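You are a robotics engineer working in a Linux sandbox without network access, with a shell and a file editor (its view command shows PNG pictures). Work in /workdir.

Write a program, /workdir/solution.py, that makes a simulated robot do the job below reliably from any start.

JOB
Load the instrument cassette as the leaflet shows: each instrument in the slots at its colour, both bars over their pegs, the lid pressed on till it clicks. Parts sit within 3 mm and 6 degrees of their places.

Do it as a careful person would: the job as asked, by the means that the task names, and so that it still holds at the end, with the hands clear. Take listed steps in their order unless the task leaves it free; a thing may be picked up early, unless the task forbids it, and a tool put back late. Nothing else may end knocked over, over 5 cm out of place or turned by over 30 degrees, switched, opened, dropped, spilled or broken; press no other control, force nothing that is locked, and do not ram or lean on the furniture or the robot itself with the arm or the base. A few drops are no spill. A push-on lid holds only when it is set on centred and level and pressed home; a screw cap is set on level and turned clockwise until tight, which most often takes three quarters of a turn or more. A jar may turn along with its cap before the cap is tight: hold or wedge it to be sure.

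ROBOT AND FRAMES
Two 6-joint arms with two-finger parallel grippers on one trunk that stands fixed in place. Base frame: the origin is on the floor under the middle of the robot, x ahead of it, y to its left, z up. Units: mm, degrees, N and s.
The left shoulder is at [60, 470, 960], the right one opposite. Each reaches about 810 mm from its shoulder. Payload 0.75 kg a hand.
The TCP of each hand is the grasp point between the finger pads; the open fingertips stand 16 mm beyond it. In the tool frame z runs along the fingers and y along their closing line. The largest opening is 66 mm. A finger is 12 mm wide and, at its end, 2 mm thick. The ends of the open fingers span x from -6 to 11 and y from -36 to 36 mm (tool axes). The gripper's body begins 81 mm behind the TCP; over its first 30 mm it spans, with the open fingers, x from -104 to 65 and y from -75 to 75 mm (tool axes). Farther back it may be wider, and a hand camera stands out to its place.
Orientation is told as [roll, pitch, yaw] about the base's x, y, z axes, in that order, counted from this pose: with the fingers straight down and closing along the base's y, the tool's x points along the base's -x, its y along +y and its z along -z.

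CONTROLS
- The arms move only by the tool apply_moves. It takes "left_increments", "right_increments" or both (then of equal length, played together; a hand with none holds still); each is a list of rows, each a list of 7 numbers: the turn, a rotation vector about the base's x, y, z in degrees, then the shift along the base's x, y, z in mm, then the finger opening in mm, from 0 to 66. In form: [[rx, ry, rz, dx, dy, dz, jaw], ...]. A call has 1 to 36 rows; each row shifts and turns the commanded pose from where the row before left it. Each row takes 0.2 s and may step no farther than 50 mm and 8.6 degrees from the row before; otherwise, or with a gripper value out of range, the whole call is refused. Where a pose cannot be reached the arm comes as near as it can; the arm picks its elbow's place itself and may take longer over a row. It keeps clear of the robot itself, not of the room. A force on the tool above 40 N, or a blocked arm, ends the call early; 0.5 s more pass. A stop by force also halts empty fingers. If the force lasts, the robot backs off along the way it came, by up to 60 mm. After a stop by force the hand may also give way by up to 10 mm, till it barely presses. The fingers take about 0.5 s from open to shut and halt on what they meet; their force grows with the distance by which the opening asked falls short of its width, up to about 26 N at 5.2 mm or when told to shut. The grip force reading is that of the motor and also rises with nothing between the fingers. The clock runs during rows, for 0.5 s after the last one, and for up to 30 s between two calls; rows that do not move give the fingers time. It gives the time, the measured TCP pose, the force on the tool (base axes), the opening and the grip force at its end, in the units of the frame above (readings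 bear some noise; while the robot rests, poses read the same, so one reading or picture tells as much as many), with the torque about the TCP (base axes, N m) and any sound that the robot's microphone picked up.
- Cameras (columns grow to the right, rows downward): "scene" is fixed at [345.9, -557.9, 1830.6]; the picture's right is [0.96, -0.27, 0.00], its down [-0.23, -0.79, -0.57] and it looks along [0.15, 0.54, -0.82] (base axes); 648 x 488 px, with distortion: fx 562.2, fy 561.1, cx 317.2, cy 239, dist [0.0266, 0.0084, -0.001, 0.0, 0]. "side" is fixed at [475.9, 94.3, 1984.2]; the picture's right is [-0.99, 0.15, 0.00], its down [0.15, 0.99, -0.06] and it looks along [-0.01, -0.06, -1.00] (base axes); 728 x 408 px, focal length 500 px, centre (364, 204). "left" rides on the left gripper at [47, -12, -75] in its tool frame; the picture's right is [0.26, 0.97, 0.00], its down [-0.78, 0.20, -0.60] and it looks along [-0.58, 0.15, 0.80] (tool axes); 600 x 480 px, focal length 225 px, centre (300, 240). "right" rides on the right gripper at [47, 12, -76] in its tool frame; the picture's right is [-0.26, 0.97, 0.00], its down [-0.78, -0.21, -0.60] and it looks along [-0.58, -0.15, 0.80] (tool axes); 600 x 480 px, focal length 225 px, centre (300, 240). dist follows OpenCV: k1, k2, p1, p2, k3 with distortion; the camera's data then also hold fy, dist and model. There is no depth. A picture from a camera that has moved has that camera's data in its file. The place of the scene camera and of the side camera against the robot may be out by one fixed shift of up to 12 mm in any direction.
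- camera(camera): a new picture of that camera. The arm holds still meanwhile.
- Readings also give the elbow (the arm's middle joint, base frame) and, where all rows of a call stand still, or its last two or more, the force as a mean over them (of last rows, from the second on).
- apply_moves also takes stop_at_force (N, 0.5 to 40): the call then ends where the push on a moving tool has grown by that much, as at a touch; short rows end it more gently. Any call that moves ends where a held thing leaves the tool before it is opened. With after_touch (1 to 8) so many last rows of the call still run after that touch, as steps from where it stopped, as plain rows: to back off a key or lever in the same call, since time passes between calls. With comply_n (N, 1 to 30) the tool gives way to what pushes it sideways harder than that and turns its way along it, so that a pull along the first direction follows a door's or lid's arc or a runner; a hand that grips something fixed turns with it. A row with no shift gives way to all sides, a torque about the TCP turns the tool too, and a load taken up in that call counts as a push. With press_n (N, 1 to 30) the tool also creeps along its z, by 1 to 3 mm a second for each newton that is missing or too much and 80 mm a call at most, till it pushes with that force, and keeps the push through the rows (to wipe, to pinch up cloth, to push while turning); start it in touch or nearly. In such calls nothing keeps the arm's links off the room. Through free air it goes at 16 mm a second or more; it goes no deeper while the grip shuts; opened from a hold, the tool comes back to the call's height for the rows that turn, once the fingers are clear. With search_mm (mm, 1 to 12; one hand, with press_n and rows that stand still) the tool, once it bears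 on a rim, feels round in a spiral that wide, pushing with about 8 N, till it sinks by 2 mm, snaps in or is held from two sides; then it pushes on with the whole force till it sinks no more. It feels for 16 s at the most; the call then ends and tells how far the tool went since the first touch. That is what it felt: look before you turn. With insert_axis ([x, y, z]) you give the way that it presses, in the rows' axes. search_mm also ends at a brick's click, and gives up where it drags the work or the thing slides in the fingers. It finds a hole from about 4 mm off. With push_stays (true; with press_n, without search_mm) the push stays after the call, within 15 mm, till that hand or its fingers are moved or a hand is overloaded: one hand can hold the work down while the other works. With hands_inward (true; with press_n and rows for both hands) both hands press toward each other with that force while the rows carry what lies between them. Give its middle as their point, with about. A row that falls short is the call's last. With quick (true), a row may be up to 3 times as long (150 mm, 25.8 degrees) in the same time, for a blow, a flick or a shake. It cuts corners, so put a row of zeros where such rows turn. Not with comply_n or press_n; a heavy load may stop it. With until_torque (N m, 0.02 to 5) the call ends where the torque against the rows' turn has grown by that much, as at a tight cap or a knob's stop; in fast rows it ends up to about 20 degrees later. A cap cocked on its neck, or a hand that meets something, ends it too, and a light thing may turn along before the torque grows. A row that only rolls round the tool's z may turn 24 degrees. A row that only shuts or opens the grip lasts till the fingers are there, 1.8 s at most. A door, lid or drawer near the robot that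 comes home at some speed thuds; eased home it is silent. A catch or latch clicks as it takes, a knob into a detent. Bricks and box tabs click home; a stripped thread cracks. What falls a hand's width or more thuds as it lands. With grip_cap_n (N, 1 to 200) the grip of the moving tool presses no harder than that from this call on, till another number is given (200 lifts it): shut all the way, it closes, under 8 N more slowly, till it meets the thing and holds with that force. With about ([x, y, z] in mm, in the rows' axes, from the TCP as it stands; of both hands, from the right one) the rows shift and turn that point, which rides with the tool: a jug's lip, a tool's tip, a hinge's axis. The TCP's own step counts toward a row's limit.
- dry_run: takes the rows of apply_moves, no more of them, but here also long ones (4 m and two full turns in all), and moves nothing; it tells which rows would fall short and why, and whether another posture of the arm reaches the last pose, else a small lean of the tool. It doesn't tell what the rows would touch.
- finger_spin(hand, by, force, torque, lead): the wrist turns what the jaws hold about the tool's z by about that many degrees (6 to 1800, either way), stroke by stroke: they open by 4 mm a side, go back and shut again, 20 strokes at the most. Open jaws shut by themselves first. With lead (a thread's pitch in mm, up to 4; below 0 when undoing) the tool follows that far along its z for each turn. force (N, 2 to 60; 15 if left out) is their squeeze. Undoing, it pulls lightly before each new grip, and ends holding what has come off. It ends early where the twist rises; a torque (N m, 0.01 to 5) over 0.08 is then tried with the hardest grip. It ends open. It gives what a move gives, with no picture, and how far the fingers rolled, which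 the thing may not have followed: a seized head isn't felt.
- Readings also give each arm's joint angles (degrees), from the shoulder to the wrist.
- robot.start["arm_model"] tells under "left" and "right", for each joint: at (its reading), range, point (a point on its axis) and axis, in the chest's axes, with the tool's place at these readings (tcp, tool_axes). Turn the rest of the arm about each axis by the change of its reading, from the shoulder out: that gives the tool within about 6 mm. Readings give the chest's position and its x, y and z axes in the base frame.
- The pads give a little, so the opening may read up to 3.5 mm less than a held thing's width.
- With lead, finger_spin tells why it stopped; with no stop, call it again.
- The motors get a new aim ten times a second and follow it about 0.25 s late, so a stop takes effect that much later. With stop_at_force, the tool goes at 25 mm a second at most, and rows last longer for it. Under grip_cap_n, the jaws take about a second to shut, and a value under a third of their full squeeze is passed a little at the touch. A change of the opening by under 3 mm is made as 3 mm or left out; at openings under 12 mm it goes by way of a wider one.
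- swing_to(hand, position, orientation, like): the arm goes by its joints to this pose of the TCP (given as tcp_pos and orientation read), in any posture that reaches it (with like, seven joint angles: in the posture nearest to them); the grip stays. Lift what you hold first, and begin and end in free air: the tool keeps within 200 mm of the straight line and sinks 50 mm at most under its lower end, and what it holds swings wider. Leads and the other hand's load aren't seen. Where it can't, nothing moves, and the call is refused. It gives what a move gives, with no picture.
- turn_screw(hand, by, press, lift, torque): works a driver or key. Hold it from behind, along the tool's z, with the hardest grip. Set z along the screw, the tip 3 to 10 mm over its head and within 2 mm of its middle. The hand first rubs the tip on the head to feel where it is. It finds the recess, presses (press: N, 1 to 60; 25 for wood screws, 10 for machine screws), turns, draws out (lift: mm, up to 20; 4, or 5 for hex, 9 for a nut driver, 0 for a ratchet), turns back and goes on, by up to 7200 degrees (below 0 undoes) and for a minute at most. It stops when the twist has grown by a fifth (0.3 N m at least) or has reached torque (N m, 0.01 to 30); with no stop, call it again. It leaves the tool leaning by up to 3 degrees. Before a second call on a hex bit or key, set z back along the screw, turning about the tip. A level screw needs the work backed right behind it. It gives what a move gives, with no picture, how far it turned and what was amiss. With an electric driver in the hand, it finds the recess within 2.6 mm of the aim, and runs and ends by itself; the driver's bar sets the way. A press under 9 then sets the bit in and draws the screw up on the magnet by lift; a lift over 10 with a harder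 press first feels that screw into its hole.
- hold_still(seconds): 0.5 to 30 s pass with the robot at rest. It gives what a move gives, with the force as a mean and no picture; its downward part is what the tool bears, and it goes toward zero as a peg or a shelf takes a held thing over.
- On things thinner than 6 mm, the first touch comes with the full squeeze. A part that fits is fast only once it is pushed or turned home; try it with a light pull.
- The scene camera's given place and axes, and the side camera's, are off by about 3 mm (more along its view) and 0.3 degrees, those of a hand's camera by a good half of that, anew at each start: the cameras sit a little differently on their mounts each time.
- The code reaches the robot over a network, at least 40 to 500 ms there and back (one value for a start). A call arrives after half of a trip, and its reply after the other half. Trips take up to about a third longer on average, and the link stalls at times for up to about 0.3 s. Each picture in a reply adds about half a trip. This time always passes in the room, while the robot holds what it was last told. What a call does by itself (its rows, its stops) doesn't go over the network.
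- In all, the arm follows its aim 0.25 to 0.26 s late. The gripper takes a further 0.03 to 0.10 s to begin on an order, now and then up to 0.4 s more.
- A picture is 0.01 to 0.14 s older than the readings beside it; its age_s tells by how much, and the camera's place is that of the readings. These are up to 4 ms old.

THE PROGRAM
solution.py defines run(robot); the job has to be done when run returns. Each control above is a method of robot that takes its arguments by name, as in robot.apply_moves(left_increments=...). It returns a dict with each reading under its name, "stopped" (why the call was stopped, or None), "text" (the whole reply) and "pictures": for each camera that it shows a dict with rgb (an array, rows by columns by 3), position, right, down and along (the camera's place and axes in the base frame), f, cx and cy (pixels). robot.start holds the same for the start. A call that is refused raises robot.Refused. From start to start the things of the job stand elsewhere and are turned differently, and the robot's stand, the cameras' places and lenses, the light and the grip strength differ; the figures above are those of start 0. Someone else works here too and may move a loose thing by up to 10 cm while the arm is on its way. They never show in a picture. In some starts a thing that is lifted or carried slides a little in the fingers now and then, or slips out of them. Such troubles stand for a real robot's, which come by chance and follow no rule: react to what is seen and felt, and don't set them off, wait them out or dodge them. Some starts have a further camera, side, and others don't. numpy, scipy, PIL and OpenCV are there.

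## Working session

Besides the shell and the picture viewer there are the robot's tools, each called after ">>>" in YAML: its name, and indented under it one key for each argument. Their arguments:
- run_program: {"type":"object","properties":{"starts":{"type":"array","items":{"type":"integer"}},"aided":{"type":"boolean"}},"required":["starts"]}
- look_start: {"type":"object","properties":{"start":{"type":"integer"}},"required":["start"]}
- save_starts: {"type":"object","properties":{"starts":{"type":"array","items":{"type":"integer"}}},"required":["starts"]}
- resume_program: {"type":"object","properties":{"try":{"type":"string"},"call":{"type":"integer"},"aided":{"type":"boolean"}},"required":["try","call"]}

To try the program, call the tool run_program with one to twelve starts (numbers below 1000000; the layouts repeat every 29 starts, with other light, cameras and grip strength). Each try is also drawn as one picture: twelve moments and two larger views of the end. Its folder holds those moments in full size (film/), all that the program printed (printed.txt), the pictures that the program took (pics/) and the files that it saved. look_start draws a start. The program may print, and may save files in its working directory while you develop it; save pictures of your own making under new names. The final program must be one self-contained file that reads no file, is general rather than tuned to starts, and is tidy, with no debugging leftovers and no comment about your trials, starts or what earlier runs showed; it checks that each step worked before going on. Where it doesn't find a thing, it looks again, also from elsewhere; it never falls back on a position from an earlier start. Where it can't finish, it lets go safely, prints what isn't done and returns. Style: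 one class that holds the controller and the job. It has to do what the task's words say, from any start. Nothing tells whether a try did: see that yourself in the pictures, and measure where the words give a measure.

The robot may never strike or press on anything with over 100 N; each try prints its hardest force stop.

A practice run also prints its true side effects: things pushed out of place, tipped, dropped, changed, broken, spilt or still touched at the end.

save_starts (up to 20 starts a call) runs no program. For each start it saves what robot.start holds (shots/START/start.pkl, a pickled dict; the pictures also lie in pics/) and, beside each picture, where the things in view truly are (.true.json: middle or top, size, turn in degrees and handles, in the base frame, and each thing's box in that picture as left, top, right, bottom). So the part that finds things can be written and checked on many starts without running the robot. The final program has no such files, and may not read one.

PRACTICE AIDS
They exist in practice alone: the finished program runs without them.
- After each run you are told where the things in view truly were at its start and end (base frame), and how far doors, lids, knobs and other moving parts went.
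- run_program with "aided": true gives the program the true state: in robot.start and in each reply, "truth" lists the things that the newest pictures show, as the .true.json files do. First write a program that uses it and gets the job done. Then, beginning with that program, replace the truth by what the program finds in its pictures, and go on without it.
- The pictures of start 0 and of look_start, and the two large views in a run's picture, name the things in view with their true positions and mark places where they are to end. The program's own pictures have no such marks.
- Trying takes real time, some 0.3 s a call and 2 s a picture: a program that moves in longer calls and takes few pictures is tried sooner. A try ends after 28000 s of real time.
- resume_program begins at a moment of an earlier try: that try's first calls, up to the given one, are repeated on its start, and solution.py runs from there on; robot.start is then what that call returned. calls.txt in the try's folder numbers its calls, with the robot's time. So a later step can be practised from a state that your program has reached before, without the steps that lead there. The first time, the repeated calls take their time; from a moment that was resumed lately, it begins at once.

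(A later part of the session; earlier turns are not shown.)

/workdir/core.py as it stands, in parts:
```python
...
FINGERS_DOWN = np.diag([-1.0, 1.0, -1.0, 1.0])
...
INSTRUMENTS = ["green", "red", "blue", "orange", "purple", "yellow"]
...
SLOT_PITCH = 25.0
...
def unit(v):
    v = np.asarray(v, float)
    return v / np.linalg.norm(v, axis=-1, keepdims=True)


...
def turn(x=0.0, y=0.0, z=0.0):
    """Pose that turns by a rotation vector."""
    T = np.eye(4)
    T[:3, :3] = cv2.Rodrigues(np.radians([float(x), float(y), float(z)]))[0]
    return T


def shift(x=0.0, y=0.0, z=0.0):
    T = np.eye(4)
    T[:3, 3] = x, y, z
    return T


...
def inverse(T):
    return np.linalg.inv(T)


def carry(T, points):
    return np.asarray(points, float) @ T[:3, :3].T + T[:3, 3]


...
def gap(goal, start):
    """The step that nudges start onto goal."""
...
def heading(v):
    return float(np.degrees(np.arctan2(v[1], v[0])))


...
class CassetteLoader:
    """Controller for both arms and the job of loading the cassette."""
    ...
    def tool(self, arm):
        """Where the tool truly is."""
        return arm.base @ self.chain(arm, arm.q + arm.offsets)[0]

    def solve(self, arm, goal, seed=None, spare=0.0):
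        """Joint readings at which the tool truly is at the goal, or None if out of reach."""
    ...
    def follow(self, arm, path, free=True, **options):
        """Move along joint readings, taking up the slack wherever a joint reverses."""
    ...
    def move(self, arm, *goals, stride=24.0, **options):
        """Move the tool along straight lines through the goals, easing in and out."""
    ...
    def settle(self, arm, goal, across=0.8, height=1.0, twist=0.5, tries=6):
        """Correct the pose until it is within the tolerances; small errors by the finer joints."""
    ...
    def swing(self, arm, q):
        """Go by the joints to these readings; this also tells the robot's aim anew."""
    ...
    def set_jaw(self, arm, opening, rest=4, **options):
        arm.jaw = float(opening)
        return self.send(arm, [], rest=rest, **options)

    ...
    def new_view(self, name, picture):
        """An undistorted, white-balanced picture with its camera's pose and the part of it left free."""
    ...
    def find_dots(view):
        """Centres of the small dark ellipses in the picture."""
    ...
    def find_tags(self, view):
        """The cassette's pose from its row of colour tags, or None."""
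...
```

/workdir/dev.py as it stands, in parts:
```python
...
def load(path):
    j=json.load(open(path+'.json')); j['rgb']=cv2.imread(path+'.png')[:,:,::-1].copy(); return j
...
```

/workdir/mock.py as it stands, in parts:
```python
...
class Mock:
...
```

View /workdir/v/a.png

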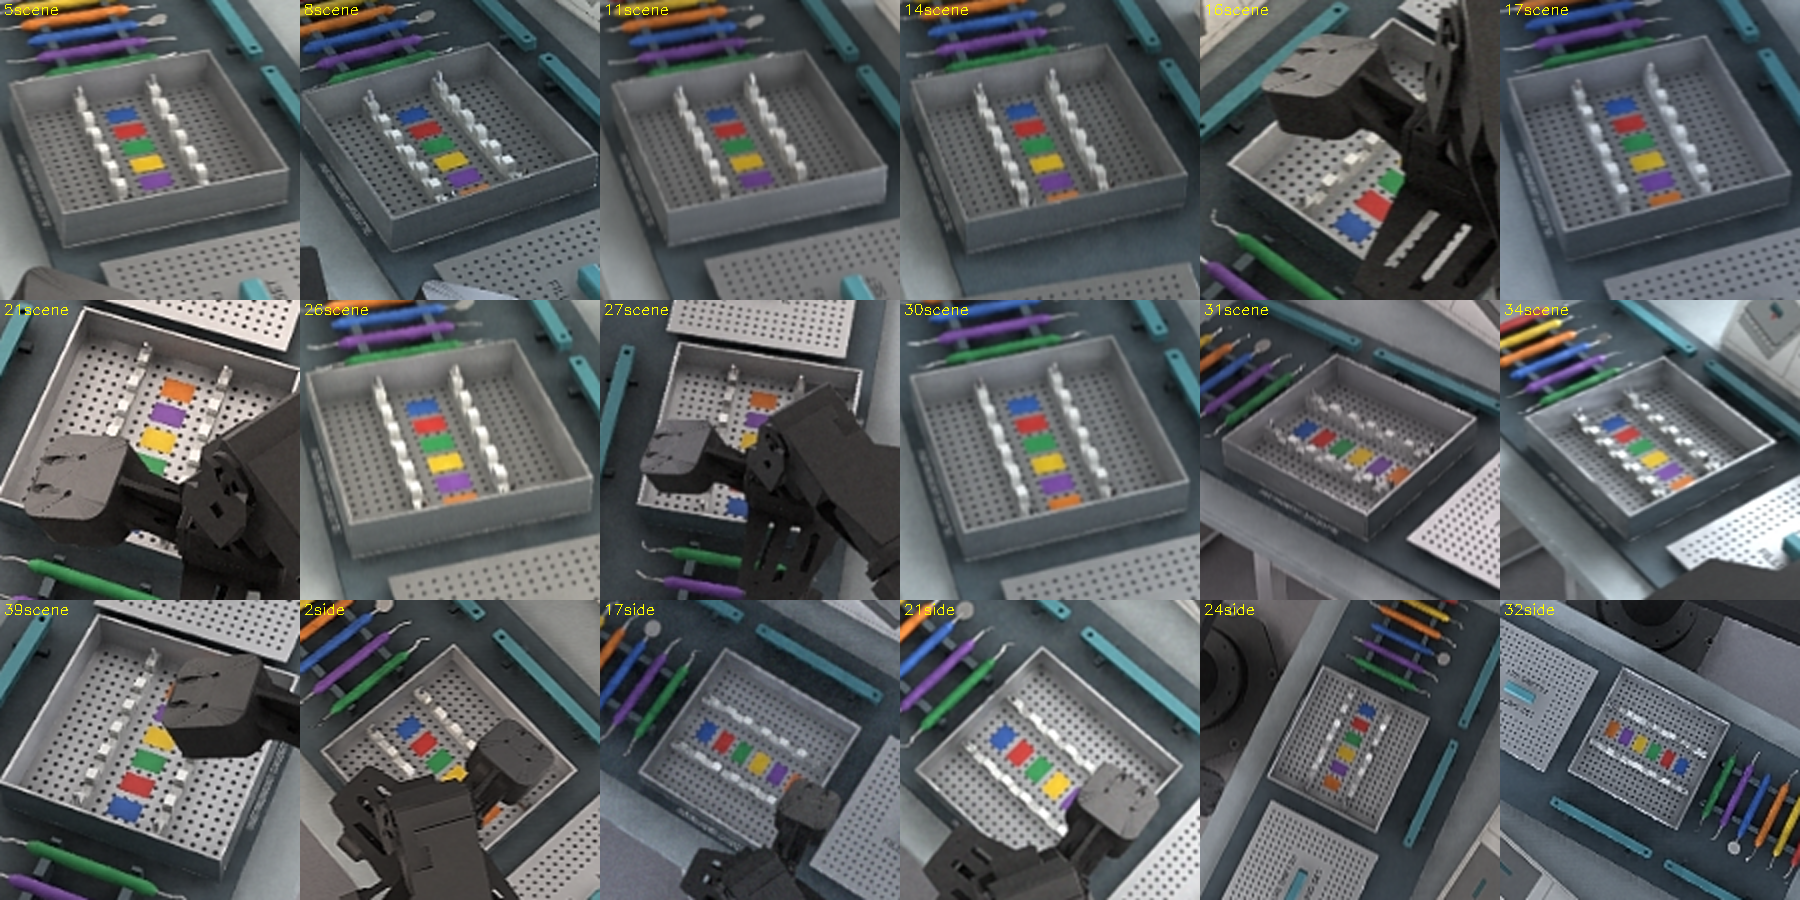

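```bash
cd /workdir && cat > src/d_plan.py <<'EOF'

    # ---------------------------------------------------------------- looking around

    @staticmethod
    def posture(head, lean, roll=0.0):
        """Fingers leaning toward the heading with the camera on top, rolled about that heading."""
        return turn(z=head) @ turn(x=roll) @ turn(y=-lean) @ turn(z=180) @ FINGERS_DOWN

    def vantage(self, arm, point, distance, head, lean=28.0, row=215.0):
        """A reachable pose that shows the point in that row of the picture, as steeply as may be."""
        picture = self.robot.start["pictures"][arm.name]
        sight = unit([0.0, (row - picture["cy"]) / picture["f"], 1.0]) * distance
        outward = unit((point - carry(arm.base, arm.points[1]))[:2])
        for extra in range(0, 60, 4):
            goal = turn(outward[1] * extra, -outward[0] * extra) @ self.posture(head, lean)
            goal[:3, 3] = point - carry(goal @ arm.mount, sight)
            if self.solve(arm, goal, spare=8) is not None:
                return goal
        return None

    def travel(self, arm, goal):
        """Go through free air to the goal."""
        q = self.solve(arm, goal)
        if arm.aim is None or abs(q[5] - arm.q[5]) > 100:
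            self.swing(arm, q)
        else:
            self.move(arm, goal, stride=40)

    def park(self, arm):
        """Take the arm out of the way, ahead of its shoulder."""
        shoulder = arm.points[1]
        goal = arm.base @ shift(shoulder[0] + 290, 0.9 * shoulder[1], shoulder[2] + 170)
        self.swing(arm, self.solve(arm, goal @ self.posture(-np.sign(shoulder[1]) * 90, 15)))

    def find_cassette(self):
        """Scan the table for the row of tags and make the cassette's frame the common one."""
        arm = self.left
        for x, y in [(470, 70), (400, 70), (560, 70), (470, 250), (470, -110)]:
            goal = self.vantage(arm, carry(arm.base, (x, y, arm.points[1][2] - 50)), 330, 0, row=130)
            if goal is None:
                continue
            self.travel(arm, goal)
            found = self.find_tags(self.snap(arm.name))
            if found is not None:
                for each in self.arms.values():
                    each.base = inverse(found[0]) @ each.base
                self.slots = {colour: (k - 2.5) * SLOT_PITCH for k, colour in enumerate(found[1])}
                return True
        return False

    def study_floor(self, arm, head):
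        """Look at the cassette's floor from several sides to calibrate the arm."""
        for turned, lean, distance in [(0, 28, 270), (45, 28, 200), (20, 45, 170), (-20, 20, 170), (0, 25, 140)]:
            goal = self.vantage(arm, np.zeros(3), distance, head + turned, lean)
            if goal is not None:
                self.travel(arm, goal)
                self.sight_floor(arm, self.snap(arm.name), 15 if len(arm.sightings) < 2 else 4)
        return len(arm.sightings) >= 3
EOF
cat > src/debug.py <<'EOF'


import pickle, traceback, time
np.set_printoptions(linewidth=200, precision=2, suppress=True)
class Dbg(CassetteLoader):
    def __init__(s, robot):
        s.V = []; s.calls = 0; s.tag = ''
        super().__init__(robot)
    def accept(s, reply):
        super().accept(reply); s.calls += 1
        if reply['stopped']: print('   STOP', s.calls, reply['stopped'], '|', [l for l in reply['text'].split('\n') if not l.startswith(('left', 'right', 'chest', 'time'))])
    def snap(s, name):
        r = s.robot.camera(camera=name); s.calls += 1; v = s.new_view(name, r['pictures'][name]); s.truth = r.get('truth')
        a = s.arms.get(name)
        s.V.append(dict(name=name, tag=s.tag, pic=r['pictures'][name], truth=s.truth, call=s.calls, view=v, q=a and a.q, width=a and a.width, mount=a and a.mount, tools={k: s.tool(b) for k, b in s.arms.items()}))
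        v.index = len(s.V) - 1
        return v
    def sight_floor(s, arm, view, doubt):
        n = len(arm.sightings); e = super().sight_floor(arm, view, doubt)
        print('   floor', view.index, arm.name[0], e, '' if len(arm.sightings) > n else 'UNUSED', 'mount', gap(arm.mount, arm.given_mount)[:3], 'off', arm.offsets[1:])
        return e
    def dump(s):
        for d in s.V:
            v = d.pop('view'); d['pose'] = v.pose
        pickle.dump(dict(V=s.V, start={k: v for k, v in s.robot.start.items()}, arms={k: vars(a) for k, a in s.arms.items()}), open('log.pkl', 'wb'))
def run(robot):
    k = Dbg(robot)
    try: body(k)
    finally: k.dump()
EOF
cat > src/x_data.py <<'EOF'
def body(k):
    a=k.left; k.park(k.right); print(k.find_cassette(),k.slots); k.tag='cal'; print(k.study_floor(a,0))
    def see(tag,G,arm=a):
        k.tag=tag; k.travel(arm,G); print(tag,'err',gap(G,k.tool(arm))); k.sight_floor(arm,k.snap(arm.name),3)
    see('over',k.vantage(a,np.array([40,200,10.]),290,0))
    k.set_jaw(a,30)
    def best(p,head,rolls):
        for lean,roll in sorted([(l,r) for l in(30,34,38,42) for r in rolls],key=lambda c:c[0]+abs(c[1])):
            G=shift(*p)@k.posture(head,lean,roll)
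            if k.solve(a,G,spare=6) is not None: return G
    see('inst',best((0,240,80),0,(0,-10))); see('inst',best((0,189,45),0,(0,-10,-20)))
    see('cas',best((0,12,70),0,(0,-10,-20,-30)))
    k.set_jaw(a,66); see('over',k.vantage(a,np.array([0,0,0.]),250,0)); see('over',k.vantage(a,np.array([0,0,0.]),250,-90))
    k.set_jaw(a,40)
    for y in(193,-7):
        see('bar',best((120,y,90),-90,range(0,50,5))); see('bar',best((145,y,50),-90,range(0,50,5)))
    G=best((34,0,62),-90,range(0,50,5)); see('cas',G)
    rg=np.random.default_rng(0)
    for i in range(3):
        g=shift(*rg.uniform(-4,4,3))@G; k.move(a,shift(0,0,15)@g,shift(0,0,2)@g); e0=gap(g,k.tool(a)); c=k.calls; ok=k.settle(a,g,across=.5,twist=.3); e1=gap(g,k.tool(a))
        k.follow(a,[a.q+[0,.2*j,0,0,0,0] for j in(1,2,3)]); print('settle',e0[[0,1,2,5]],ok,k.calls-c-1,e1,'down',gap(g,k.tool(a))[[0,1,2,5]])
    k.set_jaw(a,66); k.move(a,shift(-40,40,60)@G); k.park(a)
    b=k.right
    for p,d,h in[((20,-200,10),280,90),((20,-130,10),220,90),((20,-130,10),200,50),((20,-200,10),170,120),((20,-221,10),150,90)]:
        G=k.vantage(b,np.array(p,float),d,h)
        if G is not None: k.tag='lid'; k.travel(b,G); k.sight_floor(b,k.snap('right'),15 if len(b.sightings)<2 else 4)
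EOF
cat > mk.sh <<'EOF'
#!/bin/bash
cd /workdir; cat src/[a-f]_*.py > core.py; cat core.py src/debug.py src/x_$1.py > solution.py; python3 -c "import solution"
EOF
chmod +x mk.sh; ./mk.sh data; cat >> mock.py <<'EOF'
    def camera(s,camera): return dict(pictures={camera:s.start['pictures'][camera]})
EOF
cat > t3.py <<'EOF'
import sys,os,json; os.chdir('/workdir/v'); sys.path.insert(0,'/workdir')
from solution import *
import solution,mock
for n in map(int,sys.argv[1:]):
    T={t['name']:t for c in('scene','side') for t in json.load(open(f'../shots/{n}/pics/000_{c}.true.json'))['things']}.get('instrument cassette',dict(centre=[548,113],yaw=-89))
    Dbg.find_tags=lambda s,v:(shift(*T['centre'][:2],913.5)@turn(z=T['yaw']+90),INSTRUMENTS); Dbg.sight_floor=lambda *a:None; Dbg.dump=lambda s:None
    run(mock.Mock(n))
EOF
python3 t3.py 23 | tail -22; python3 t3.py 0 8 13 17 24 >/dev/null
```

```text
True {'green': -62.5, 'red': -37.5, 'blue': -12.5, 'orange': 12.5, 'purple': 37.5, 'yellow': 62.5}
False
over err [-0.96  1.98  4.85 -0.27 -0.47  0.22]
inst err [-0.56  0.42  0.28  0.11 -0.03 -0.08]
inst err [ 0.09 -2.   -4.17  0.18  0.39 -0.2 ]
cas err [-0.04  0.04 -0.76  0.06  0.07  0.01]
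over err [ 0.45  1.92  3.84 -0.36 -0.23  0.23]
over err [ 2.06 -0.83 -4.51 -0.07  0.42  0.04]
bar err [-0.19  0.25  0.07 -0.25  0.16  0.03]
bar err [-0.37  0.05 -1.26  0.02  0.16  0.01]
bar err [-0.88 -2.1   0.59  0.06 -0.17 -0.23]
bar err [ 0.    0.   -0.23  0.01  0.02  0.  ]
cas err [ 0.08  0.31  3.78 -0.23 -0.24  0.04]
settle [-0.65 -0.3  -3.09  0.01] True 2 [ 0.01 -0.    0.    0.01 -0.3   0.05] down [-0.07  0.04  6.6   0.05]
settle [0.59 0.87 0.98 0.1 ] True 1 [ 0.14  0.24 -0.11 -0.26 -0.07 -0.05] down [ 0.05  0.28  3.51 -0.05]
settle [0.46 0.74 0.88 0.15] True 1 [ 0.14  0.24 -0.11 -0.29 -0.05 -0.05] down [ 0.06  0.28  3.65 -0.05]Traceback (most recent call last):
  File "/workdir/t3.py", line 7, in <module>
    run(mock.Mock(n))
    ~~~^^^^^^^^^^^^^^
  File "/workdir/solution.py", line 575, in run
    try: body(k)
         ~~~~^^^
  File "/workdir/solution.py", line 592, in body
    see('bar',best((120,y,90),-90,range(0,50,5))); see('bar',best((145,y,50),-90,range(0,50,5)))
                                                   ~~~^^^^^^^^^^^^^^^^^^^^^^^^^^^^^^^^^^^^^^^^^^
  File "/workdir/solution.py", line 580, in see
    k.tag=tag; k.travel(arm,G); print(tag,'err',gap(G,k.tool(arm))); k.sight_floor(arm,k.snap(arm.name),3)
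               ~~~~~~~~^^^^^^^
  File "/workdir/solution.py", line 512, in travel
    q = self.solve(arm, goal)
  File "/workdir/solution.py", line 188, in solve
    goal = inverse(arm.base) @ goal
           ~~~~~~~~~~~~~~~~~~^~~~~~
ValueError: matmul: Input operand 1 does not have enough dimensions (has 0, gufunc core with signature (n?,k),(k,m?)->(n?,m?) requires 1)
```

```bash
cd /workdir && sed -i "s/        k.tag=tag; k.travel(arm,G); print(tag/        if G is None: return print(tag,'unreachable')\n        k.tag=tag; k.travel(arm,G); print(tag/" src/x_data.py && ./mk.sh data && python3 t3.py 0 2 8 13 17 24 | grep -c unreach
```

```text
2
```

>>> run_program:
  starts: [2,17,24]
  aided: true

```text
start 2: the program ran to its end; ended at 118 s after 71 calls; force stops 0; side effects: none; picture: runs/011_start2/film.png
truly, at the start (base frame, mm): blue mirror middle [445.0, 231.0, 925.0], turned -93.0 degrees; red explorer middle [435.0, 324.0, 925.0], turned -93.0 degrees; green scaler middle [428.0, 169.0, 925.0], turned -93.0 degrees; yellow excavator middle [433.0, 293.0, 925.0], turned -93.0 degrees; purple plugger middle [429.0, 200.0, 925.0], turned -93.0 degrees; orange burnisher middle [432.0, 262.0, 925.0], turned -93.0 degrees; retaining bar middle [576.0, 229.0, 921.0], turned -93.0 degrees; retaining bar middle [566.0, 29.0, 921.0], turned -93.0 degrees; cassette lid middle [431.0, -179.0, 922.0], turned -93.0 degrees; instrument cassette middle [422.0, 43.0, 927.0], turned -93.0 degrees; instrument board middle [461.0, 29.0, 914.0], turned -93.0 degrees
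truly, at the end (base frame, mm): blue mirror middle [445.0, 231.0, 925.0], turned -93.0 degrees; red explorer middle [435.0, 324.0, 925.0], turned -93.0 degrees; green scaler middle [428.0, 169.0, 925.0], turned -93.0 degrees; yellow excavator middle [433.0, 293.0, 925.0], turned -93.0 degrees; purple plugger middle [429.0, 200.0, 925.0], turned -93.0 degrees; orange burnisher middle [432.0, 262.0, 925.0], turned -93.0 degrees; retaining bar middle [576.0, 229.0, 921.0], turned -93.0 degrees; retaining bar middle [566.0, 29.0, 921.0], turned -93.0 degrees; cassette lid middle [431.0, -179.0, 922.0], turned -93.0 degrees; instrument cassette middle [421.0, 43.0, 927.0], turned -93.0 degrees; instrument board middle [461.0, 29.0, 914.0], turned -93.0 degrees; leaflet middle [766.0, -20.0, 1033.0], turned -106.0 degrees; folded scrub top middle [696.0, -456.0, 909.0], turned -94.0 degrees; folded scrub top middle [690.0, -460.0, 929.0], turned -91.0 degrees; rumpled scrub top middle [701.0, 500.0, 944.0], its own corners (two of the hem, then the upper outer ends) [[705.0, 406.0, 903.0], [682.0, 512.0, 902.0], [826.0, 414.0, 912.0], [638.0, 434.0, 901.0]], the middle of its top edge [738.0, 609.0, 905.0], 12% lying open
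e UNUSED mount [-2.14 -0.5   0.96] off [ 0.04  0.07 -1.77 -0.74 -1.64]
inst err [-0.02 -1.62 -2.09  0.42  0.6   0.14]
   floor 7 l [ 1.01  0.07  1.12 -0.09  0.01  0.02]  mount [-1.81 -0.7   0.41] off [-0.29  0.38 -1.81 -0.74 -1.71]
inst err [ 0.38  0.82  0.78 -0.09  0.05  0.07]
   floor 8 l [-0.27  0.18  0.12 -0.   -0.01  0.02]  mount [-1.73 -0.68  0.36] off [-0.3   0.33 -1.82 -0.67 -1.69]
cas err [ 1.56  1.15  2.02  0.02 -0.28 -0.28]
   floor 9 l [ 0.26 -0.08 -0.09  0.04 -0.04 -0.03]  mount [-1.75 -0.59  0.13] off [-0.36  0.49 -1.78 -0.76 -1.59]
over err [-0.   -0.44  0.15 -0.14 -0.18  0.1 ]
   floor 10 l [ 0.01 -0.11  0.17 -0.   -0.03 -0.04]  mount [-1.75 -0.73  0.33] off [-0.29  0.36 -1.82 -0.69 -1.65]
over err [ 0.08  0.01 -1.14 -0.03  0.22  0.02]
   floor 11 l [-0.71  0.19  0.08  0.07  0.03  0.02]  mount [-2.16 -1.01  0.47] off [-0.28  0.35 -1.8  -0.71 -1.69]
bar err [ 0.75 -0.41  0.62 -0.16 -0.06 -0.07]
   floor 12 l [ 0.67 -0.54  0.27 -0.11 -0.07  0.09]  mount [-2.05 -1.09  0.69] off [-0.18  0.18 -1.84 -0.62 -1.77]
bar err [ 0.37  0.02 -0.52 -0.16 -0.14  0.12]
   floor 13 l None UNUSED mount [-2.05 -1.09  0.69] off [-0.18  0.18 -1.84 -0.62 -1.77]
bar err [-1.75  0.03  0.57  0.2   0.02 -0.12]
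   floor 14 l [ 0.21  0.27  0.28  0.07 -0.01 -0.04]  mount [-1.98 -0.9   0.75] off [-0.15  0.2  -1.83 -0.68 -1.73]
bar err [ 0.91  0.24  1.05 -0.15 -0.07  0.08]
   floor 15 l [ 0.2  -0.05  0.05  0.06  0.03  0.07]  mount [-1.79 -0.9   0.26] off [-0.18  0.18 -1.82 -0.63 -1.75]
cas err [ 0.49 -0.38  0.78  0.15 -0.15 -0.09]
   floor 16 l [-0.36  0.07  0.06 -0.04 -0.1   0.02]  mount [-1.77 -1.24  0.02] off [-0.17  0.19 -1.84 -0.61 -1.74]
settle [-0.78  0.75 -4.07 -0.06] False 6 [-0.84 -0.06  0.1  -0.33  0.26 -0.1 ] down [-1.82  0.13  3.4  -0.44]
settle [-0.68  0.09 -2.23  0.22] False 6 [ 1.09  0.67 -0.59  0.48 -0.58  0.16] down [1.59 0.68 8.27 0.29]
settle [-0.89  0.3  -5.79  0.12] True 2 [-0.34  0.18  0.66 -0.21 -0.37 -0.01] down [-0.47  0.02  8.39  0.08]
   floor 17 r [  9.49   4.34 -12.55  -2.22  -0.52  -3.78]  mount [-0.05  0.   -0.03] off [-0.13 -0.09  2.49  0.03 -1.11]
   floor 18 r [-1.52 -9.75 -0.02  0.1   0.04  0.04]  mount [ 2.33 -6.91 -1.08] off [  4.59 -10.23   1.69   5.13   0.28]
   floor 19 r None UNUSED mount [ 2.33 -6.91 -1.08] off [  4.59 -10.23   1.69   5.13   0.28]
   floor 20 r None UNUSED mount [ 2.33 -6.91 -1.08] off [  4.59 -10.23   1.69   5.13   0.28]
   floor 21 r None UNUSED mount [ 2.33 -6.91 -1.08] off [  4.59 -10.23   1.69   5.13   0.28]

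start 17: the program ran to its end; ended at 129 s after 73 calls; force stops 0; side effects: none; picture: runs/011_start17/film.png
truly, at the start (base frame, mm): blue mirror middle [524.0, 247.0, 925.0], turned -96.0 degrees; red explorer middle [519.0, 342.0, 925.0], turned -96.0 degrees; green scaler middle [503.0, 187.0, 925.0], turned -96.0 degrees; yellow excavator middle [516.0, 311.0, 925.0], turned -96.0 degrees; purple plugger middle [506.0, 218.0, 925.0], turned -96.0 degrees; orange burnisher middle [513.0, 280.0, 925.0], turned -96.0 degrees; retaining bar middle [654.0, 238.0, 921.0], turned -96.0 degrees; retaining bar middle [633.0, 39.0, 921.0], turned -96.0 degrees; cassette lid middle [486.0, -160.0, 922.0], turned -96.0 degrees; instrument cassette middle [490.0, 61.0, 927.0], turned -96.0 degrees; instrument board middle [528.0, 45.0, 914.0], turned -96.0 degrees
truly, at the end (base frame, mm): blue mirror middle [524.0, 247.0, 925.0], turned -96.0 degrees; red explorer middle [519.0, 342.0, 925.0], turned -96.0 degrees; green scaler middle [503.0, 187.0, 925.0], turned -96.0 degrees; yellow excavator middle [516.0, 311.0, 925.0], turned -96.0 degrees; purple plugger middle [506.0, 218.0, 925.0], turned -96.0 degrees; orange burnisher middle [513.0, 280.0, 925.0], turned -96.0 degrees; retaining bar middle [654.0, 238.0, 921.0], turned -96.0 degrees; retaining bar middle [633.0, 39.0, 921.0], turned -96.0 degrees; cassette lid middle [486.0, -160.0, 922.0], turned -96.0 degrees; instrument board middle [528.0, 45.0, 914.0], turned -96.0 degrees; instrument cassette middle [483.0, 64.0, 927.0], turned -95.0 degrees; leaflet middle [809.0, -26.0, 1033.0], turned -95.0 degrees; folded scrub top middle [734.0, -453.0, 909.0], turned -97.0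 degrees; folded scrub top middle [728.0, -457.0, 929.0], turned -95.0 degrees
0.01 -0.03]  mount [ 0.13  0.32 -0.21] off [-0.16  0.32 -1.07 -1.2   3.21]
True
over err [ 1.33  2.4  -1.3   0.13  0.01  0.51]
   floor 6 l None UNUSED mount [ 0.13  0.32 -0.21] off [-0.16  0.32 -1.07 -1.2   3.21]
inst err [ 0.46  1.15 -0.57  0.01  0.25  0.18]
   floor 7 l [-1.53 -0.04 -1.86  0.17  0.08 -0.09]  mount [-0.38  0.67  0.18] off [ 0.34 -0.01 -0.92 -1.28  3.35]
inst err [ 0.67 -1.86  0.6  -0.03  0.2  -0.4 ]
   floor 8 l [-0.26 -0.04 -0.1  -0.04 -0.02 -0.02]  mount [-0.27  0.69  0.39] off [ 0.46 -0.22 -0.95 -1.23  3.29]
cas err [ 0.03 -0.78 -0.09  0.06 -0.41 -0.11]
   floor 9 l [ 0.07 -0.26  0.23 -0.07  0.    0.01]  mount [-0.44  0.58  0.23] off [ 0.44 -0.15 -0.98 -1.22  3.35]
over err [ 1.85  2.51  0.85  0.04 -0.06  0.27]
   floor 10 l [ 0.26  0.42  0.03 -0.01  0.04  0.03]  mount [-0.38  0.93  0.46] off [ 0.49 -0.26 -0.95 -1.21  3.27]
over err [ 1.91  0.17 -4.13 -0.1   0.19  0.12]
   floor 11 l [ 0.22 -0.46 -0.14 -0.34  0.14 -0.12]  mount [0.59 0.93 0.93] off [ 0.53 -0.36 -1.09 -1.26  3.24]
bar err [-2.31  0.89 -0.42 -0.2   0.46  0.28]
   floor 12 l [-0.57  0.56 -1.4   0.21  0.07  0.04]  mount [0.06 1.06 0.09] off [ 0.31 -0.05 -0.97 -1.28  3.34]
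bar err [ 2.18  1.42  1.18 -0.03 -0.35 -0.11]
   floor 13 l None UNUSED mount [0.06 1.06 0.09] off [ 0.31 -0.05 -0.97 -1.28  3.34]
bar err [-1.61 -2.87  0.02 -0.16 -0.28 -0.34]
   floor 14 l [-0.1  -0.33  0.23 -0.48  0.02 -0.07]  mount [0.34 0.59 0.6 ] off [ 0.5  -0.31 -1.07 -1.22  3.22]
bar err [0.77 2.2  0.36 0.14 0.18 0.2 ]
   floor 15 l [ 0.03 -0.24 -0.49 -0.18  0.6  -0.01]  mount [0.33 0.92 0.52] off [ 0.36 -0.24 -1.   -1.24  3.17]
cas err [ 1.05 -0.82  2.04 -0.11 -0.46  0.08]
   floor 16 l [ 2.68  2.31 -0.09 -0.27 -0.01  1.23]  mount [-0.57  0.13  5.64] off [ 0.81 -1.41 -1.13 -0.39  2.83]
settle [-0.99 -0.59 -5.06 -0.15] False 6 [ 1.36 -0.94  1.16 -0.28 -0.72 -0.02] down [ 0.7  -0.54  4.97 -0.06]
settle [ 0.24  1.   -1.04  0.07] False 6 [-0.85 -1.25  0.33 -0.36  0.31  0.09] down [ 0.12 -1.32  7.46  0.06]
settle [-0.13  1.81 -6.71  0.08] True 6 [ 0.15  0.07  0.53 -0.17 -0.15  0.08] down [ 0.91 -0.3   5.01  0.07]
   floor 17 r [ -1.85 -22.36  26.05   3.79   0.7    4.03] UNUSED mount [0. 0. 0.] off [0. 0. 0. 0. 0.]
   floor 18 r [-0.61 -7.01 22.65  3.69  1.1   3.39]  mount [ 0.06 -0.03  0.04] off [ 0.32  0.26 -3.64  1.02  0.62]
   floor 19 r None UNUSED mount [ 0.06 -0.03  0.04] off [ 0.32  0.26 -3.64  1.02  0.62]
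   floor 20 r None UNUSED mount [ 0.06 -0.03  0.04] off [ 0.32  0.26 -3.64  1.02  0.62]

start 24: the program ran to its end; ended at 119 s after 62 calls; force stops 0; side effects: none; picture: runs/011_start24/film.png
truly, at the start (base frame, mm): blue mirror middle [525.0, 211.0, 925.0], turned -95.0 degrees; red explorer middle [518.0, 305.0, 925.0], turned -95.0 degrees; green scaler middle [506.0, 151.0, 925.0], turned -95.0 degrees; yellow excavator middle [516.0, 274.0, 925.0], turned -95.0 degrees; purple plugger middle [508.0, 182.0, 925.0], turned -95.0 degrees; orange burnisher middle [513.0, 243.0, 925.0], turned -95.0 degrees; retaining bar middle [656.0, 205.0, 921.0], turned -95.0 degrees; retaining bar middle [639.0, 6.0, 921.0], turned -95.0 degrees; cassette lid middle [497.0, -197.0, 922.0], turned -95.0 degrees; instrument cassette middle [495.0, 24.0, 927.0], turned -95.0 degrees; instrument board middle [534.0, 9.0, 914.0], turned -95.0 degrees
truly, at the end (base frame, mm): blue mirror middle [525.0, 211.0, 925.0], turned -95.0 degrees; red explorer middle [518.0, 305.0, 925.0], turned -95.0 degrees; green scaler middle [506.0, 151.0, 925.0], turned -95.0 degrees; yellow excavator middle [516.0, 274.0, 925.0], turned -95.0 degrees; purple plugger middle [508.0, 182.0, 925.0], turned -95.0 degrees; orange burnisher middle [513.0, 243.0, 925.0], turned -95.0 degrees; retaining bar middle [656.0, 205.0, 921.0], turned -95.0 degrees; retaining bar middle [639.0, 6.0, 921.0], turned -95.0 degrees; cassette lid middle [495.0, -223.0, 922.0], turned -97.0 degrees; instrument cassette middle [497.0, -31.0, 927.0], turned -97.0 degrees; instrument board middle [534.0, 9.0, 914.0], turned -95.0 degrees; folded scrub top middle [752.0, -484.0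, 909.0], turned -96.0 degrees; folded scrub top middle [746.0, -488.0, 929.0], turned -93.0 degrees; leaflet middle [843.0, 14.0, 1033.0], turned -104.0 degrees
0.02 -0.01]  mount [-7.41 -7.47  4.53] off [ 1.41 -1.89  2.07  0.46 -2.64]
True
over err [ 0.8   2.83  1.75  0.56 -0.06 -0.11]
   floor 6 l None UNUSED mount [-7.41 -7.47  4.53] off [ 1.41 -1.89  2.07  0.46 -2.64]
inst err [-1.31 -1.45 -0.28 -0.41 -0.06  0.21]
   floor 7 l [ 2.49  0.88  3.4   0.11 -0.04  0.01]  mount [-8.44 -7.07  4.82] off [-0.02 -0.52  2.07  0.57 -2.36]
inst err [ 0.1  -0.12 -1.14 -0.12  0.25 -0.02]
   floor 8 l [ 0.3   0.21  0.35  0.13 -0.05  0.09]  mount [-8.3  -7.11  4.74] off [-0.06 -0.49  2.03  0.59 -2.37]
cas err [ 1.48  2.12  0.44  0.49 -0.24  0.23]
   floor 9 l [ 6.54  0.34  0.16  0.06  0.01 -2.33] UNUSED mount [-8.3  -7.11  4.74] off [-0.06 -0.49  2.03  0.59 -2.37]
over err [ 0.4  -0.31  1.21 -0.61 -0.2   0.04]
   floor 10 l None UNUSED mount [-8.3  -7.11  4.74] off [-0.06 -0.49  2.03  0.59 -2.37]
over err [ 1.28 -0.07 -7.14  0.45  0.84  0.25]
   floor 11 l [-1.11  0.2   1.23  0.32  0.04 -2.57]  mount [-5.59 -4.23  6.33] off [ 0.16  1.52  1.73 -2.04 -0.9 ]
bar err [-0.47 -0.61  0.86 -0.35 -0.06  0.  ]
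   floor 12 l None UNUSED mount [-5.59 -4.23  6.33] off [ 0.16  1.52  1.73 -2.04 -0.9 ]
bar err [ 2.3  -0.97  3.61  0.04 -0.66  0.08]
   floor 13 l None UNUSED mount [-5.59 -4.23  6.33] off [ 0.16  1.52  1.73 -2.04 -0.9 ]
bar err [-0.83  1.27 -4.78  0.39  0.73  0.09]
   floor 14 l [ 1.64 -5.43  6.27 -0.98 -0.28 -1.25] UNUSED mount [-5.59 -4.23  6.33] off [ 0.16  1.52  1.73 -2.04 -0.9 ]
bar unreachable
cas err [ 1.    1.71 -0.76  0.02  0.13 -0.  ]
   floor 15 l [-3.27 -2.25 -1.73  0.43 -0.11  0.13]  mount [-6.52 -4.55  1.75] off [-0.29  1.93  2.02 -1.89 -1.07]
settle [-0.08 -0.97 -0.27 -0.21] True 1 [ 0.33  0.27 -0.22  0.37 -0.19  0.1 ] down [ 1.22 -0.3   7.91  0.18]
settle [-0.98  0.58 -6.89 -0.18] True 4 [ 0.04  0.18  0.74 -0.28 -0.55 -0.21] down [ 0.38  0.24  6.7  -0.15]
settle [-1.94  0.22 -4.9   0.07] True 2 [ 0.06  0.48 -0.45  0.11 -0.57  0.21] down [-0.73 -0.16  4.69  0.08]
   floor 16 r [-11.57 -13.77  -3.72  -0.6    0.88  -2.42]  mount [0.02 0.03 0.02] off [-0.06 -0.12  0.45 -0.46 -0.99]
   floor 17 r [  3.2  -28.69  -0.02  -0.03   0.17  -0.07]  mount [  7.3  -20.29 -12.66] off [ 14.88 -29.19  -2.34   8.17   3.9 ]
   floor 18 r None UNUSED mount [  7.3  -20.29 -12.66] off [ 14.88 -29.19  -2.34   8.17   3.9 ]
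   floor 19 r [ 4.06 -1.87  0.17 -2.35 -1.31  1.89]  mount [ -2.85  -3.34 -17.16] off [  9.16 -16.75  -0.29   3.41   1.43]
   floor 20 r None UNUSED mount [ -2.85  -3.34 -17.16] off [  9.16 -16.75  -0.29   3.41   1.43]
```

```bash
cd /workdir && head -8 runs/011_start24/printed.txt; head -7 runs/011_start17/printed.txt;  head -7 runs/011_start2/printed.txt; python3 -c "
import pickle
for n in(24,17):
  L=pickle.load(open(f'runs/011_start{n}/log.pkl','rb'))
  for i,v in enumerate(L['V']): print(n,i,v['tag'],v['call'],[(t['name'][-8:],t['centre'],t['yaw']) for t in v['truth'] if 'cassette' in t['name']],v['tools']['left'][:3,3].round())
"
```

```text
True {'orange': -62.5, 'purple': -37.5, 'yellow': -12.5, 'green': 12.5, 'red': 37.5, 'blue': 62.5}
   floor 1 l None UNUSED mount [0. 0. 0.] off [0. 0. 0. 0. 0.]
   floor 2 l [-1.44  3.94 -0.87 -0.25 -1.95 -0.95]  mount [ 0.01  0.04 -0.01] off [ 0.16  0.15  1.4   1.17 -0.12]
   floor 3 l [-0.78 -9.43  0.32 -0.23 -0.29 -0.12]  mount [-10.52  -8.32   2.89] off [ 1.28 -1.16  1.56  0.63 -1.32]
   floor 4 l [0.08 4.63 0.6  0.61 0.67 0.07]  mount [-8.67 -6.54  7.07] off [ 1.55 -1.9   2.1   0.43 -2.38]
   floor 5 l [-1.96 -0.94 -0.4   0.01 -0.02 -0.01]  mount [-7.41 -7.47  4.53] off [ 1.41 -1.89  2.07  0.46 -2.64]
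True
over err [ 0.8   2.83  1.75  0.56 -0.06 -0.11]
True {'orange': -62.5, 'purple': -37.5, 'yellow': -12.5, 'green': 12.5, 'red': 37.5, 'blue': 62.5}
   floor 1 l [0.19 1.56 2.48 1.22 1.37 0.49]  mount [-0.03 -0.02  0.01] off [-0.21 -0.2   0.12 -1.4   0.27]
   floor 2 l [-2.08 -1.36 -1.78  0.08  1.06  0.21]  mount [0.61 1.12 0.38] off [ 0.13 -0.14 -1.09 -1.15  2.97]
   floor 3 l [ 0.01 -0.84  0.18 -0.03 -0.02  0.01]  mount [-0.23  0.57  0.88] off [-0.39  0.57 -0.98 -1.27  3.04]
   floor 4 l [-0.48 -0.51  0.05 -0.19 -0.06 -0.03]  mount [-0.16  0.25  0.45] off [-0.2   0.43 -1.11 -1.27  3.29]
   floor 5 l [-0.32 -0.05 -0.19  0.03  0.01 -0.03]  mount [ 0.13  0.32 -0.21] off [-0.16  0.32 -1.07 -1.2   3.21]
True
True {'orange': -62.5, 'purple': -37.5, 'yellow': -12.5, 'green': 12.5, 'red': 37.5, 'blue': 62.5}
   floor 1 l [ 1.45 -0.99  0.62 -1.34  1.81 -0.11]  mount [-0.04  0.02 -0.01] off [ 0.03  0.02 -2.13 -0.18 -0.56]
   floor 2 l [ 0.54  2.13  0.64  0.1  -0.42  0.01]  mount [-1.55 -0.63 -0.51] off [-0.23  0.02 -1.69 -0.56 -2.04]
   floor 3 l [ 0.09 -0.1  -0.2   0.12 -0.06  0.17]  mount [-1.37 -0.75  0.31] off [-0.39  0.53 -1.78 -0.86 -1.64]
   floor 4 l [ 0.42 -0.46  0.18  0.04 -0.09  0.08]  mount [-2.21 -0.61  0.65] off [ 0.08 -0.01 -1.77 -0.67 -1.66]
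   floor 5 l [ 0.15  0.2  -0.15 -0.01 -0.01  0.01]  mount [-2.14 -0.5   0.96] off [ 0.04  0.07 -1.77 -0.74 -1.64]
True
24 0  3 [('ette lid', [497.0, -197.0, 922.0], -95.0), ('cassette', [495.0, 24.0, 927.0], -95.0)] [ 362.   73. 1135.]
24 1 cal 5 [('ette lid', [497.0, -197.0, 922.0], -95.0), ('cassette', [495.0, 24.0, 927.0], -95.0)] [-19.  38. 174.]
24 2 cal 7 [('ette lid', [497.0, -197.0, 922.0], -95.0), ('cassette', [495.0, 24.0, 927.0], -95.0)] [-36.  33. 100.]
24 3 cal 9 [('ette lid', [497.0, -197.0, 922.0], -95.0), ('cassette', [495.0, 24.0, 927.0], -95.0)] [-27.  -1.  75.]
24 4 cal 11 [('ette lid', [497.0, -197.0, 922.0], -95.0), ('cassette', [495.0, 24.0, 927.0], -95.0)] [ 5.  5. 84.]
24 5 cal 13 [('ette lid', [497.0, -197.0, 922.0], -95.0), ('cassette', [495.0, 24.0, 927.0], -95.0)] [ 3.  4. 61.]
24 6 over 15 [('ette lid', [497.0, -197.0, 922.0], -95.0), ('cassette', [495.0, 24.0, 927.0], -95.0)] [ 44. 215. 214.]
24 7 inst 18 [('ette lid', [497.0, -197.0, 922.0], -95.0), ('cassette', [495.0, 24.0, 927.0], -95.0)] [  1. 241.  80.]
24 8 inst 20 [('ette lid', [497.0, -197.0, 922.0], -95.0), ('cassette', [495.0, 24.0, 927.0], -95.0)] [ -0. 189.  46.]
24 9 cas 22 [('ette lid', [495.0, -223.0, 922.0], -97.0), ('cassette', [497.0, -31.0, 927.0], -97.0)] [-1. 10. 70.]
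24 10 over 25 [('ette lid', [495.0, -223.0, 922.0], -97.0), ('cassette', [497.0, -31.0, 927.0], -97.0)] [-14.  28. 163.]
24 11 over 27 [('ette lid', [495.0, -223.0, 922.0], -97.0), ('cassette', [497.0, -31.0, 927.0], -97.0)] [-15.  19. 173.]
24 12 bar 30 [('ette lid', [495.0, -223.0, 922.0], -97.0), ('cassette', [497.0, -31.0, 927.0], -97.0)] [120. 194.  89.]
24 13 bar 32 [('ette lid', [495.0, -223.0, 922.0], -97.0), ('cassette', [497.0, -31.0, 927.0], -97.0)] [143. 194.  46.]
24 14 bar 34 [('ette lid', [495.0, -223.0, 922.0], -97.0), ('cassette', [497.0, -31.0, 927.0], -97.0)] [121.  -8.  95.]
24 15 cas 36 [('ette lid', [495.0, -223.0, 922.0], -97.0), ('cassette', [497.0, -31.0, 927.0], -97.0)] [33. -2. 63.]
24 16 lid 54 [('ette lid', [495.0, -223.0, 922.0], -97.0), ('cassette', [497.0, -31.0, 927.0], -97.0)] [-169.  389.  235.]
24 17 lid 56 [('ette lid', [495.0, -223.0, 922.0], -97.0), ('cassette', [497.0, -31.0, 927.0], -97.0)] [-169.  389.  235.]
24 18 lid 58 [('ette lid', [495.0, -223.0, 922.0], -97.0), ('cassette', [497.0, -31.0, 927.0], -97.0)] [-169.  389.  235.]
24 19 lid 60 [('ette lid', [495.0, -223.0, 922.0], -97.0), ('cassette', [497.0, -31.0, 927.0], -97.0)] [-169.  389.  235.]
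24 20 lid 62 [('ette lid', [495.0, -223.0, 922.0], -97.0), ('cassette', [497.0, -31.0, 927.0], -97.0)] [-169.  389.  235.]
17 0  3 [('ette lid', [486.0, -160.0, 922.0], -96.0), ('cassette', [490.0, 61.0, 927.0], -96.0)] [ 362.   74. 1135.]
17 1 cal 5 [('ette lid', [486.0, -160.0, 922.0], -96.0), ('cassette', [490.0, 61.0, 927.0], -96.0)] [ -0.  21. 178.]
17 2 cal 7 [('ette lid', [486.0, -160.0, 922.0], -96.0), ('cassette', [490.0, 61.0, 927.0], -96.0)] [-23.  17. 106.]
17 3 cal 9 [('ette lid', [486.0, -160.0, 922.0], -96.0), ('cassette', [490.0, 61.0, 927.0], -96.0)] [-29.   1.  72.]
17 4 cal 11 [('ette lid', [486.0, -160.0, 922.0], -96.0), ('cassette', [490.0, 61.0, 927.0], -96.0)] [ 8.  4. 82.]
17 5 cal 13 [('ette lid', [486.0, -160.0, 922.0], -96.0), ('cassette', [490.0, 61.0, 927.0], -96.0)] [ 2. 10. 48.]
17 6 over 15 [('ette lid', [486.0, -160.0, 922.0], -96.0), ('cassette', [490.0, 61.0, 927.0], -96.0)] [ 25. 227. 208.]
17 7 inst 18 [('ette lid', [486.0, -160.0, 922.0], -96.0), ('cassette', [490.0, 61.0, 927.0], -96.0)] [ -0. 239.  81.]
17 8 inst 20 [('ette lid', [486.0, -160.0, 922.0], -96.0), ('cassette', [490.0, 61.0, 927.0], -96.0)] [ -1. 191.  44.]
17 9 cas 22 [('ette lid', [486.0, -160.0, 922.0], -96.0), ('cassette', [490.0, 61.0, 927.0], -96.0)] [-0. 13. 70.]
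17 10 over 25 [('ette lid', [486.0, -160.0, 922.0], -96.0), ('cassette', [490.0, 61.0, 927.0], -96.0)] [ -3.  18. 158.]
17 11 over 27 [('ette lid', [486.0, -160.0, 922.0], -96.0), ('cassette', [490.0, 61.0, 927.0], -96.0)] [  1.  15. 164.]
17 12 bar 30 [('ette lid', [486.0, -160.0, 922.0], -96.0), ('cassette', [490.0, 61.0, 927.0], -96.0)] [122. 192.  90.]
17 13 bar 32 [('ette lid', [486.0, -160.0, 922.0], -96.0), ('cassette', [490.0, 61.0, 927.0], -96.0)] [143. 192.  49.]
17 14 bar 34 [('ette lid', [486.0, -160.0, 922.0], -96.0), ('cassette', [490.0, 61.0, 927.0], -96.0)] [122.  -4.  90.]
17 15 bar 36 [('ette lid', [486.0, -160.0, 922.0], -96.0), ('cassette', [490.0, 61.0, 927.0], -96.0)] [144.  -9.  50.]
17 16 cas 38 [('ette lid', [486.0, -160.0, 922.0], -96.0), ('cassette', [483.0, 64.0, 927.0], -95.0)] [33.  1. 60.]
17 17 lid 67 [('ette lid', [486.0, -160.0, 922.0], -96.0), ('cassette', [483.0, 64.0, 927.0], -95.0)] [-185.  341.  222.]
17 18 lid 69 [('ette lid', [486.0, -160.0, 922.0], -96.0), ('cassette', [483.0, 64.0, 927.0], -95.0)] [-185.  341.  222.]
17 19 lid 71 [('ette lid', [486.0, -160.0, 922.0], -96.0), ('cassette', [483.0, 64.0, 927.0], -95.0)] [-185.  341.  222.]
17 20 lid 73 [('ette lid', [486.0, -160.0, 922.0], -96.0), ('cassette', [483.0, 64.0, 927.0], -95.0)] [-185.  341.  222.]
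```

View /workdir/runs/011_start24/film.png

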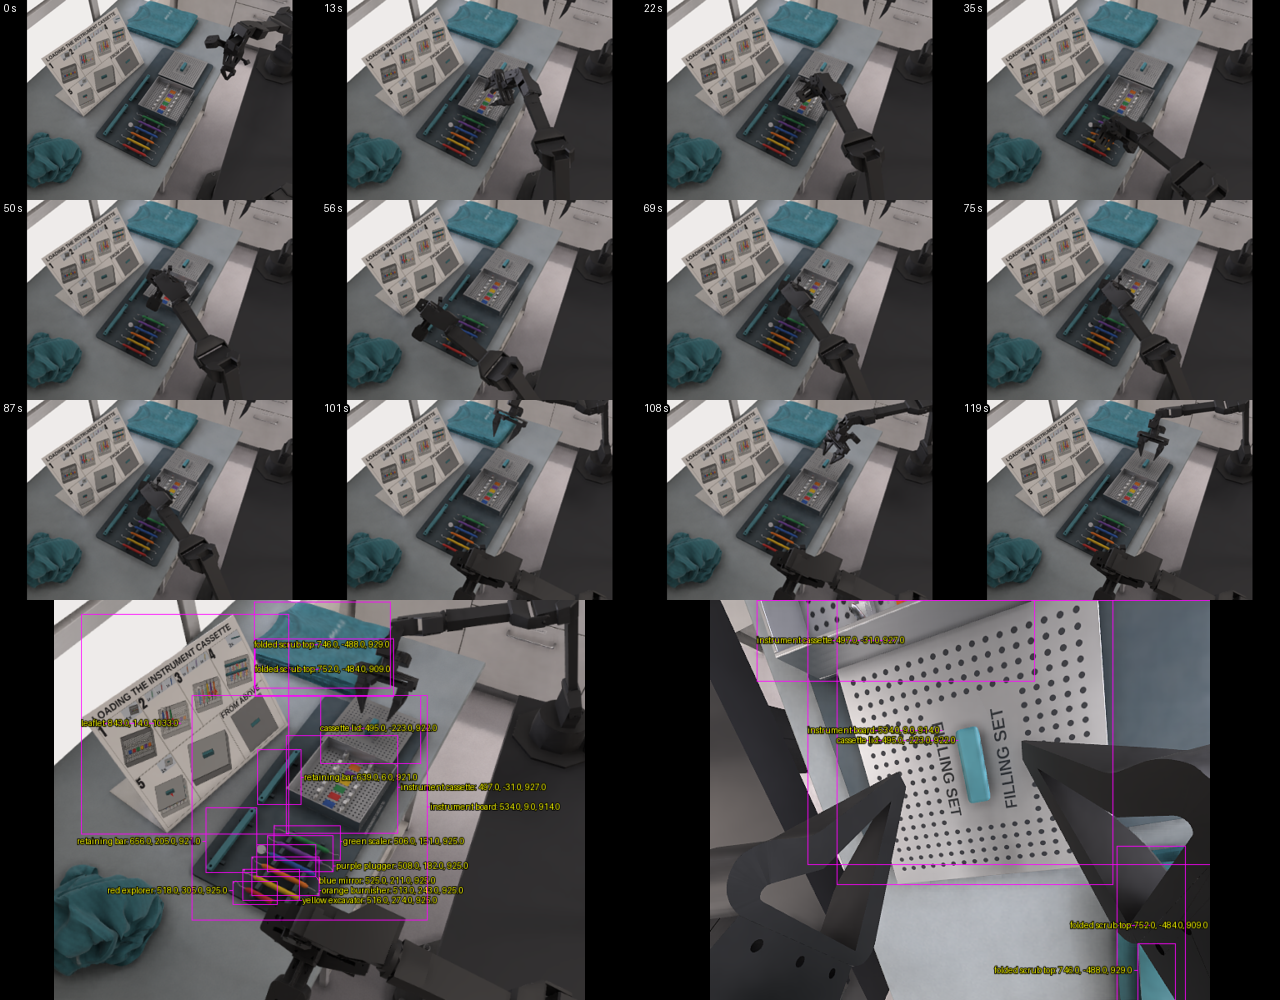

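```bash
cd /workdir && cat > off.py <<'EOF'
from core import *
import pickle,glob,sys
np.set_printoptions(linewidth=200,precision=2,suppress=True)
def load(run):
    L=pickle.load(open(glob.glob(f'/workdir/runs/{run}')[0]+'/log.pkl','rb')); k=CassetteLoader(SimpleNamespace(start=L['start'])); k.L=L
    for n,a in L['arms'].items(): vars(k.arms[n]).update(a)
    return k
def view(k,i,final=False):
    d=k.L['V'][i]; a=k.arms.get(d['name']); m=a and a.mount
    if a: a.q,a.width=d['q'],d['width']
    v=k.new_view(d['name'],d['pic']); v.index=i; v.tag=d['tag']; v.truth=d['truth']
    if not final: v.pose=d['pose']
    return v
def img(v,gain=True):
    im=v.rgb[:,:,::-1]; im=im*(235/np.percentile(im,99) if gain else 1); return np.ascontiguousarray(im.clip(0,255).astype(np.uint8))
def pts(im,uv,col=(0,0,255),r=1,k=1,o=(0,0)):
    for p in np.reshape(uv,(-1,2)):
        if np.abs(p).max()<5000: cv2.circle(im,tuple(np.round(((p-o+.5)*k-.5)*16).astype(int)),int(r*16),col,-1,cv2.LINE_AA,4)
def sheet(ims,n,name='a',labels=None):
    h=max(i.shape[0] for i in ims); w=max(i.shape[1] for i in ims); ims=[cv2.copyMakeBorder(i,0,h-i.shape[0],0,w-i.shape[1],0) for i in ims]
    for i,l in zip(ims,labels or []): cv2.putText(i,str(l),(3,14),0,.5,(0,255,255),1)
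    while len(ims)%n: ims.append(ims[0]*0)
    cv2.imwrite(f'/workdir/v/{name}.png',np.vstack([np.hstack(ims[i:i+n]) for i in range(0,len(ims),n)]))
EOF
cat > t4.py <<'EOF'
from off import *
ims=[];lb=[]
for r,I in[('011_start24',[1,2,3]),('011_start2',[17,18,20]),('011_start17',[1,17,18])]:
    k=load(r)
    for i in I:
        v=view(k,i); im=img(v); pts(im,k.find_dots(v)); ims.append(im[:400]); lb.append(f'{r} {i}')
sheet(ims,3,labels=lb)
EOF
python3 t4.py
```

```text
(no output)
```

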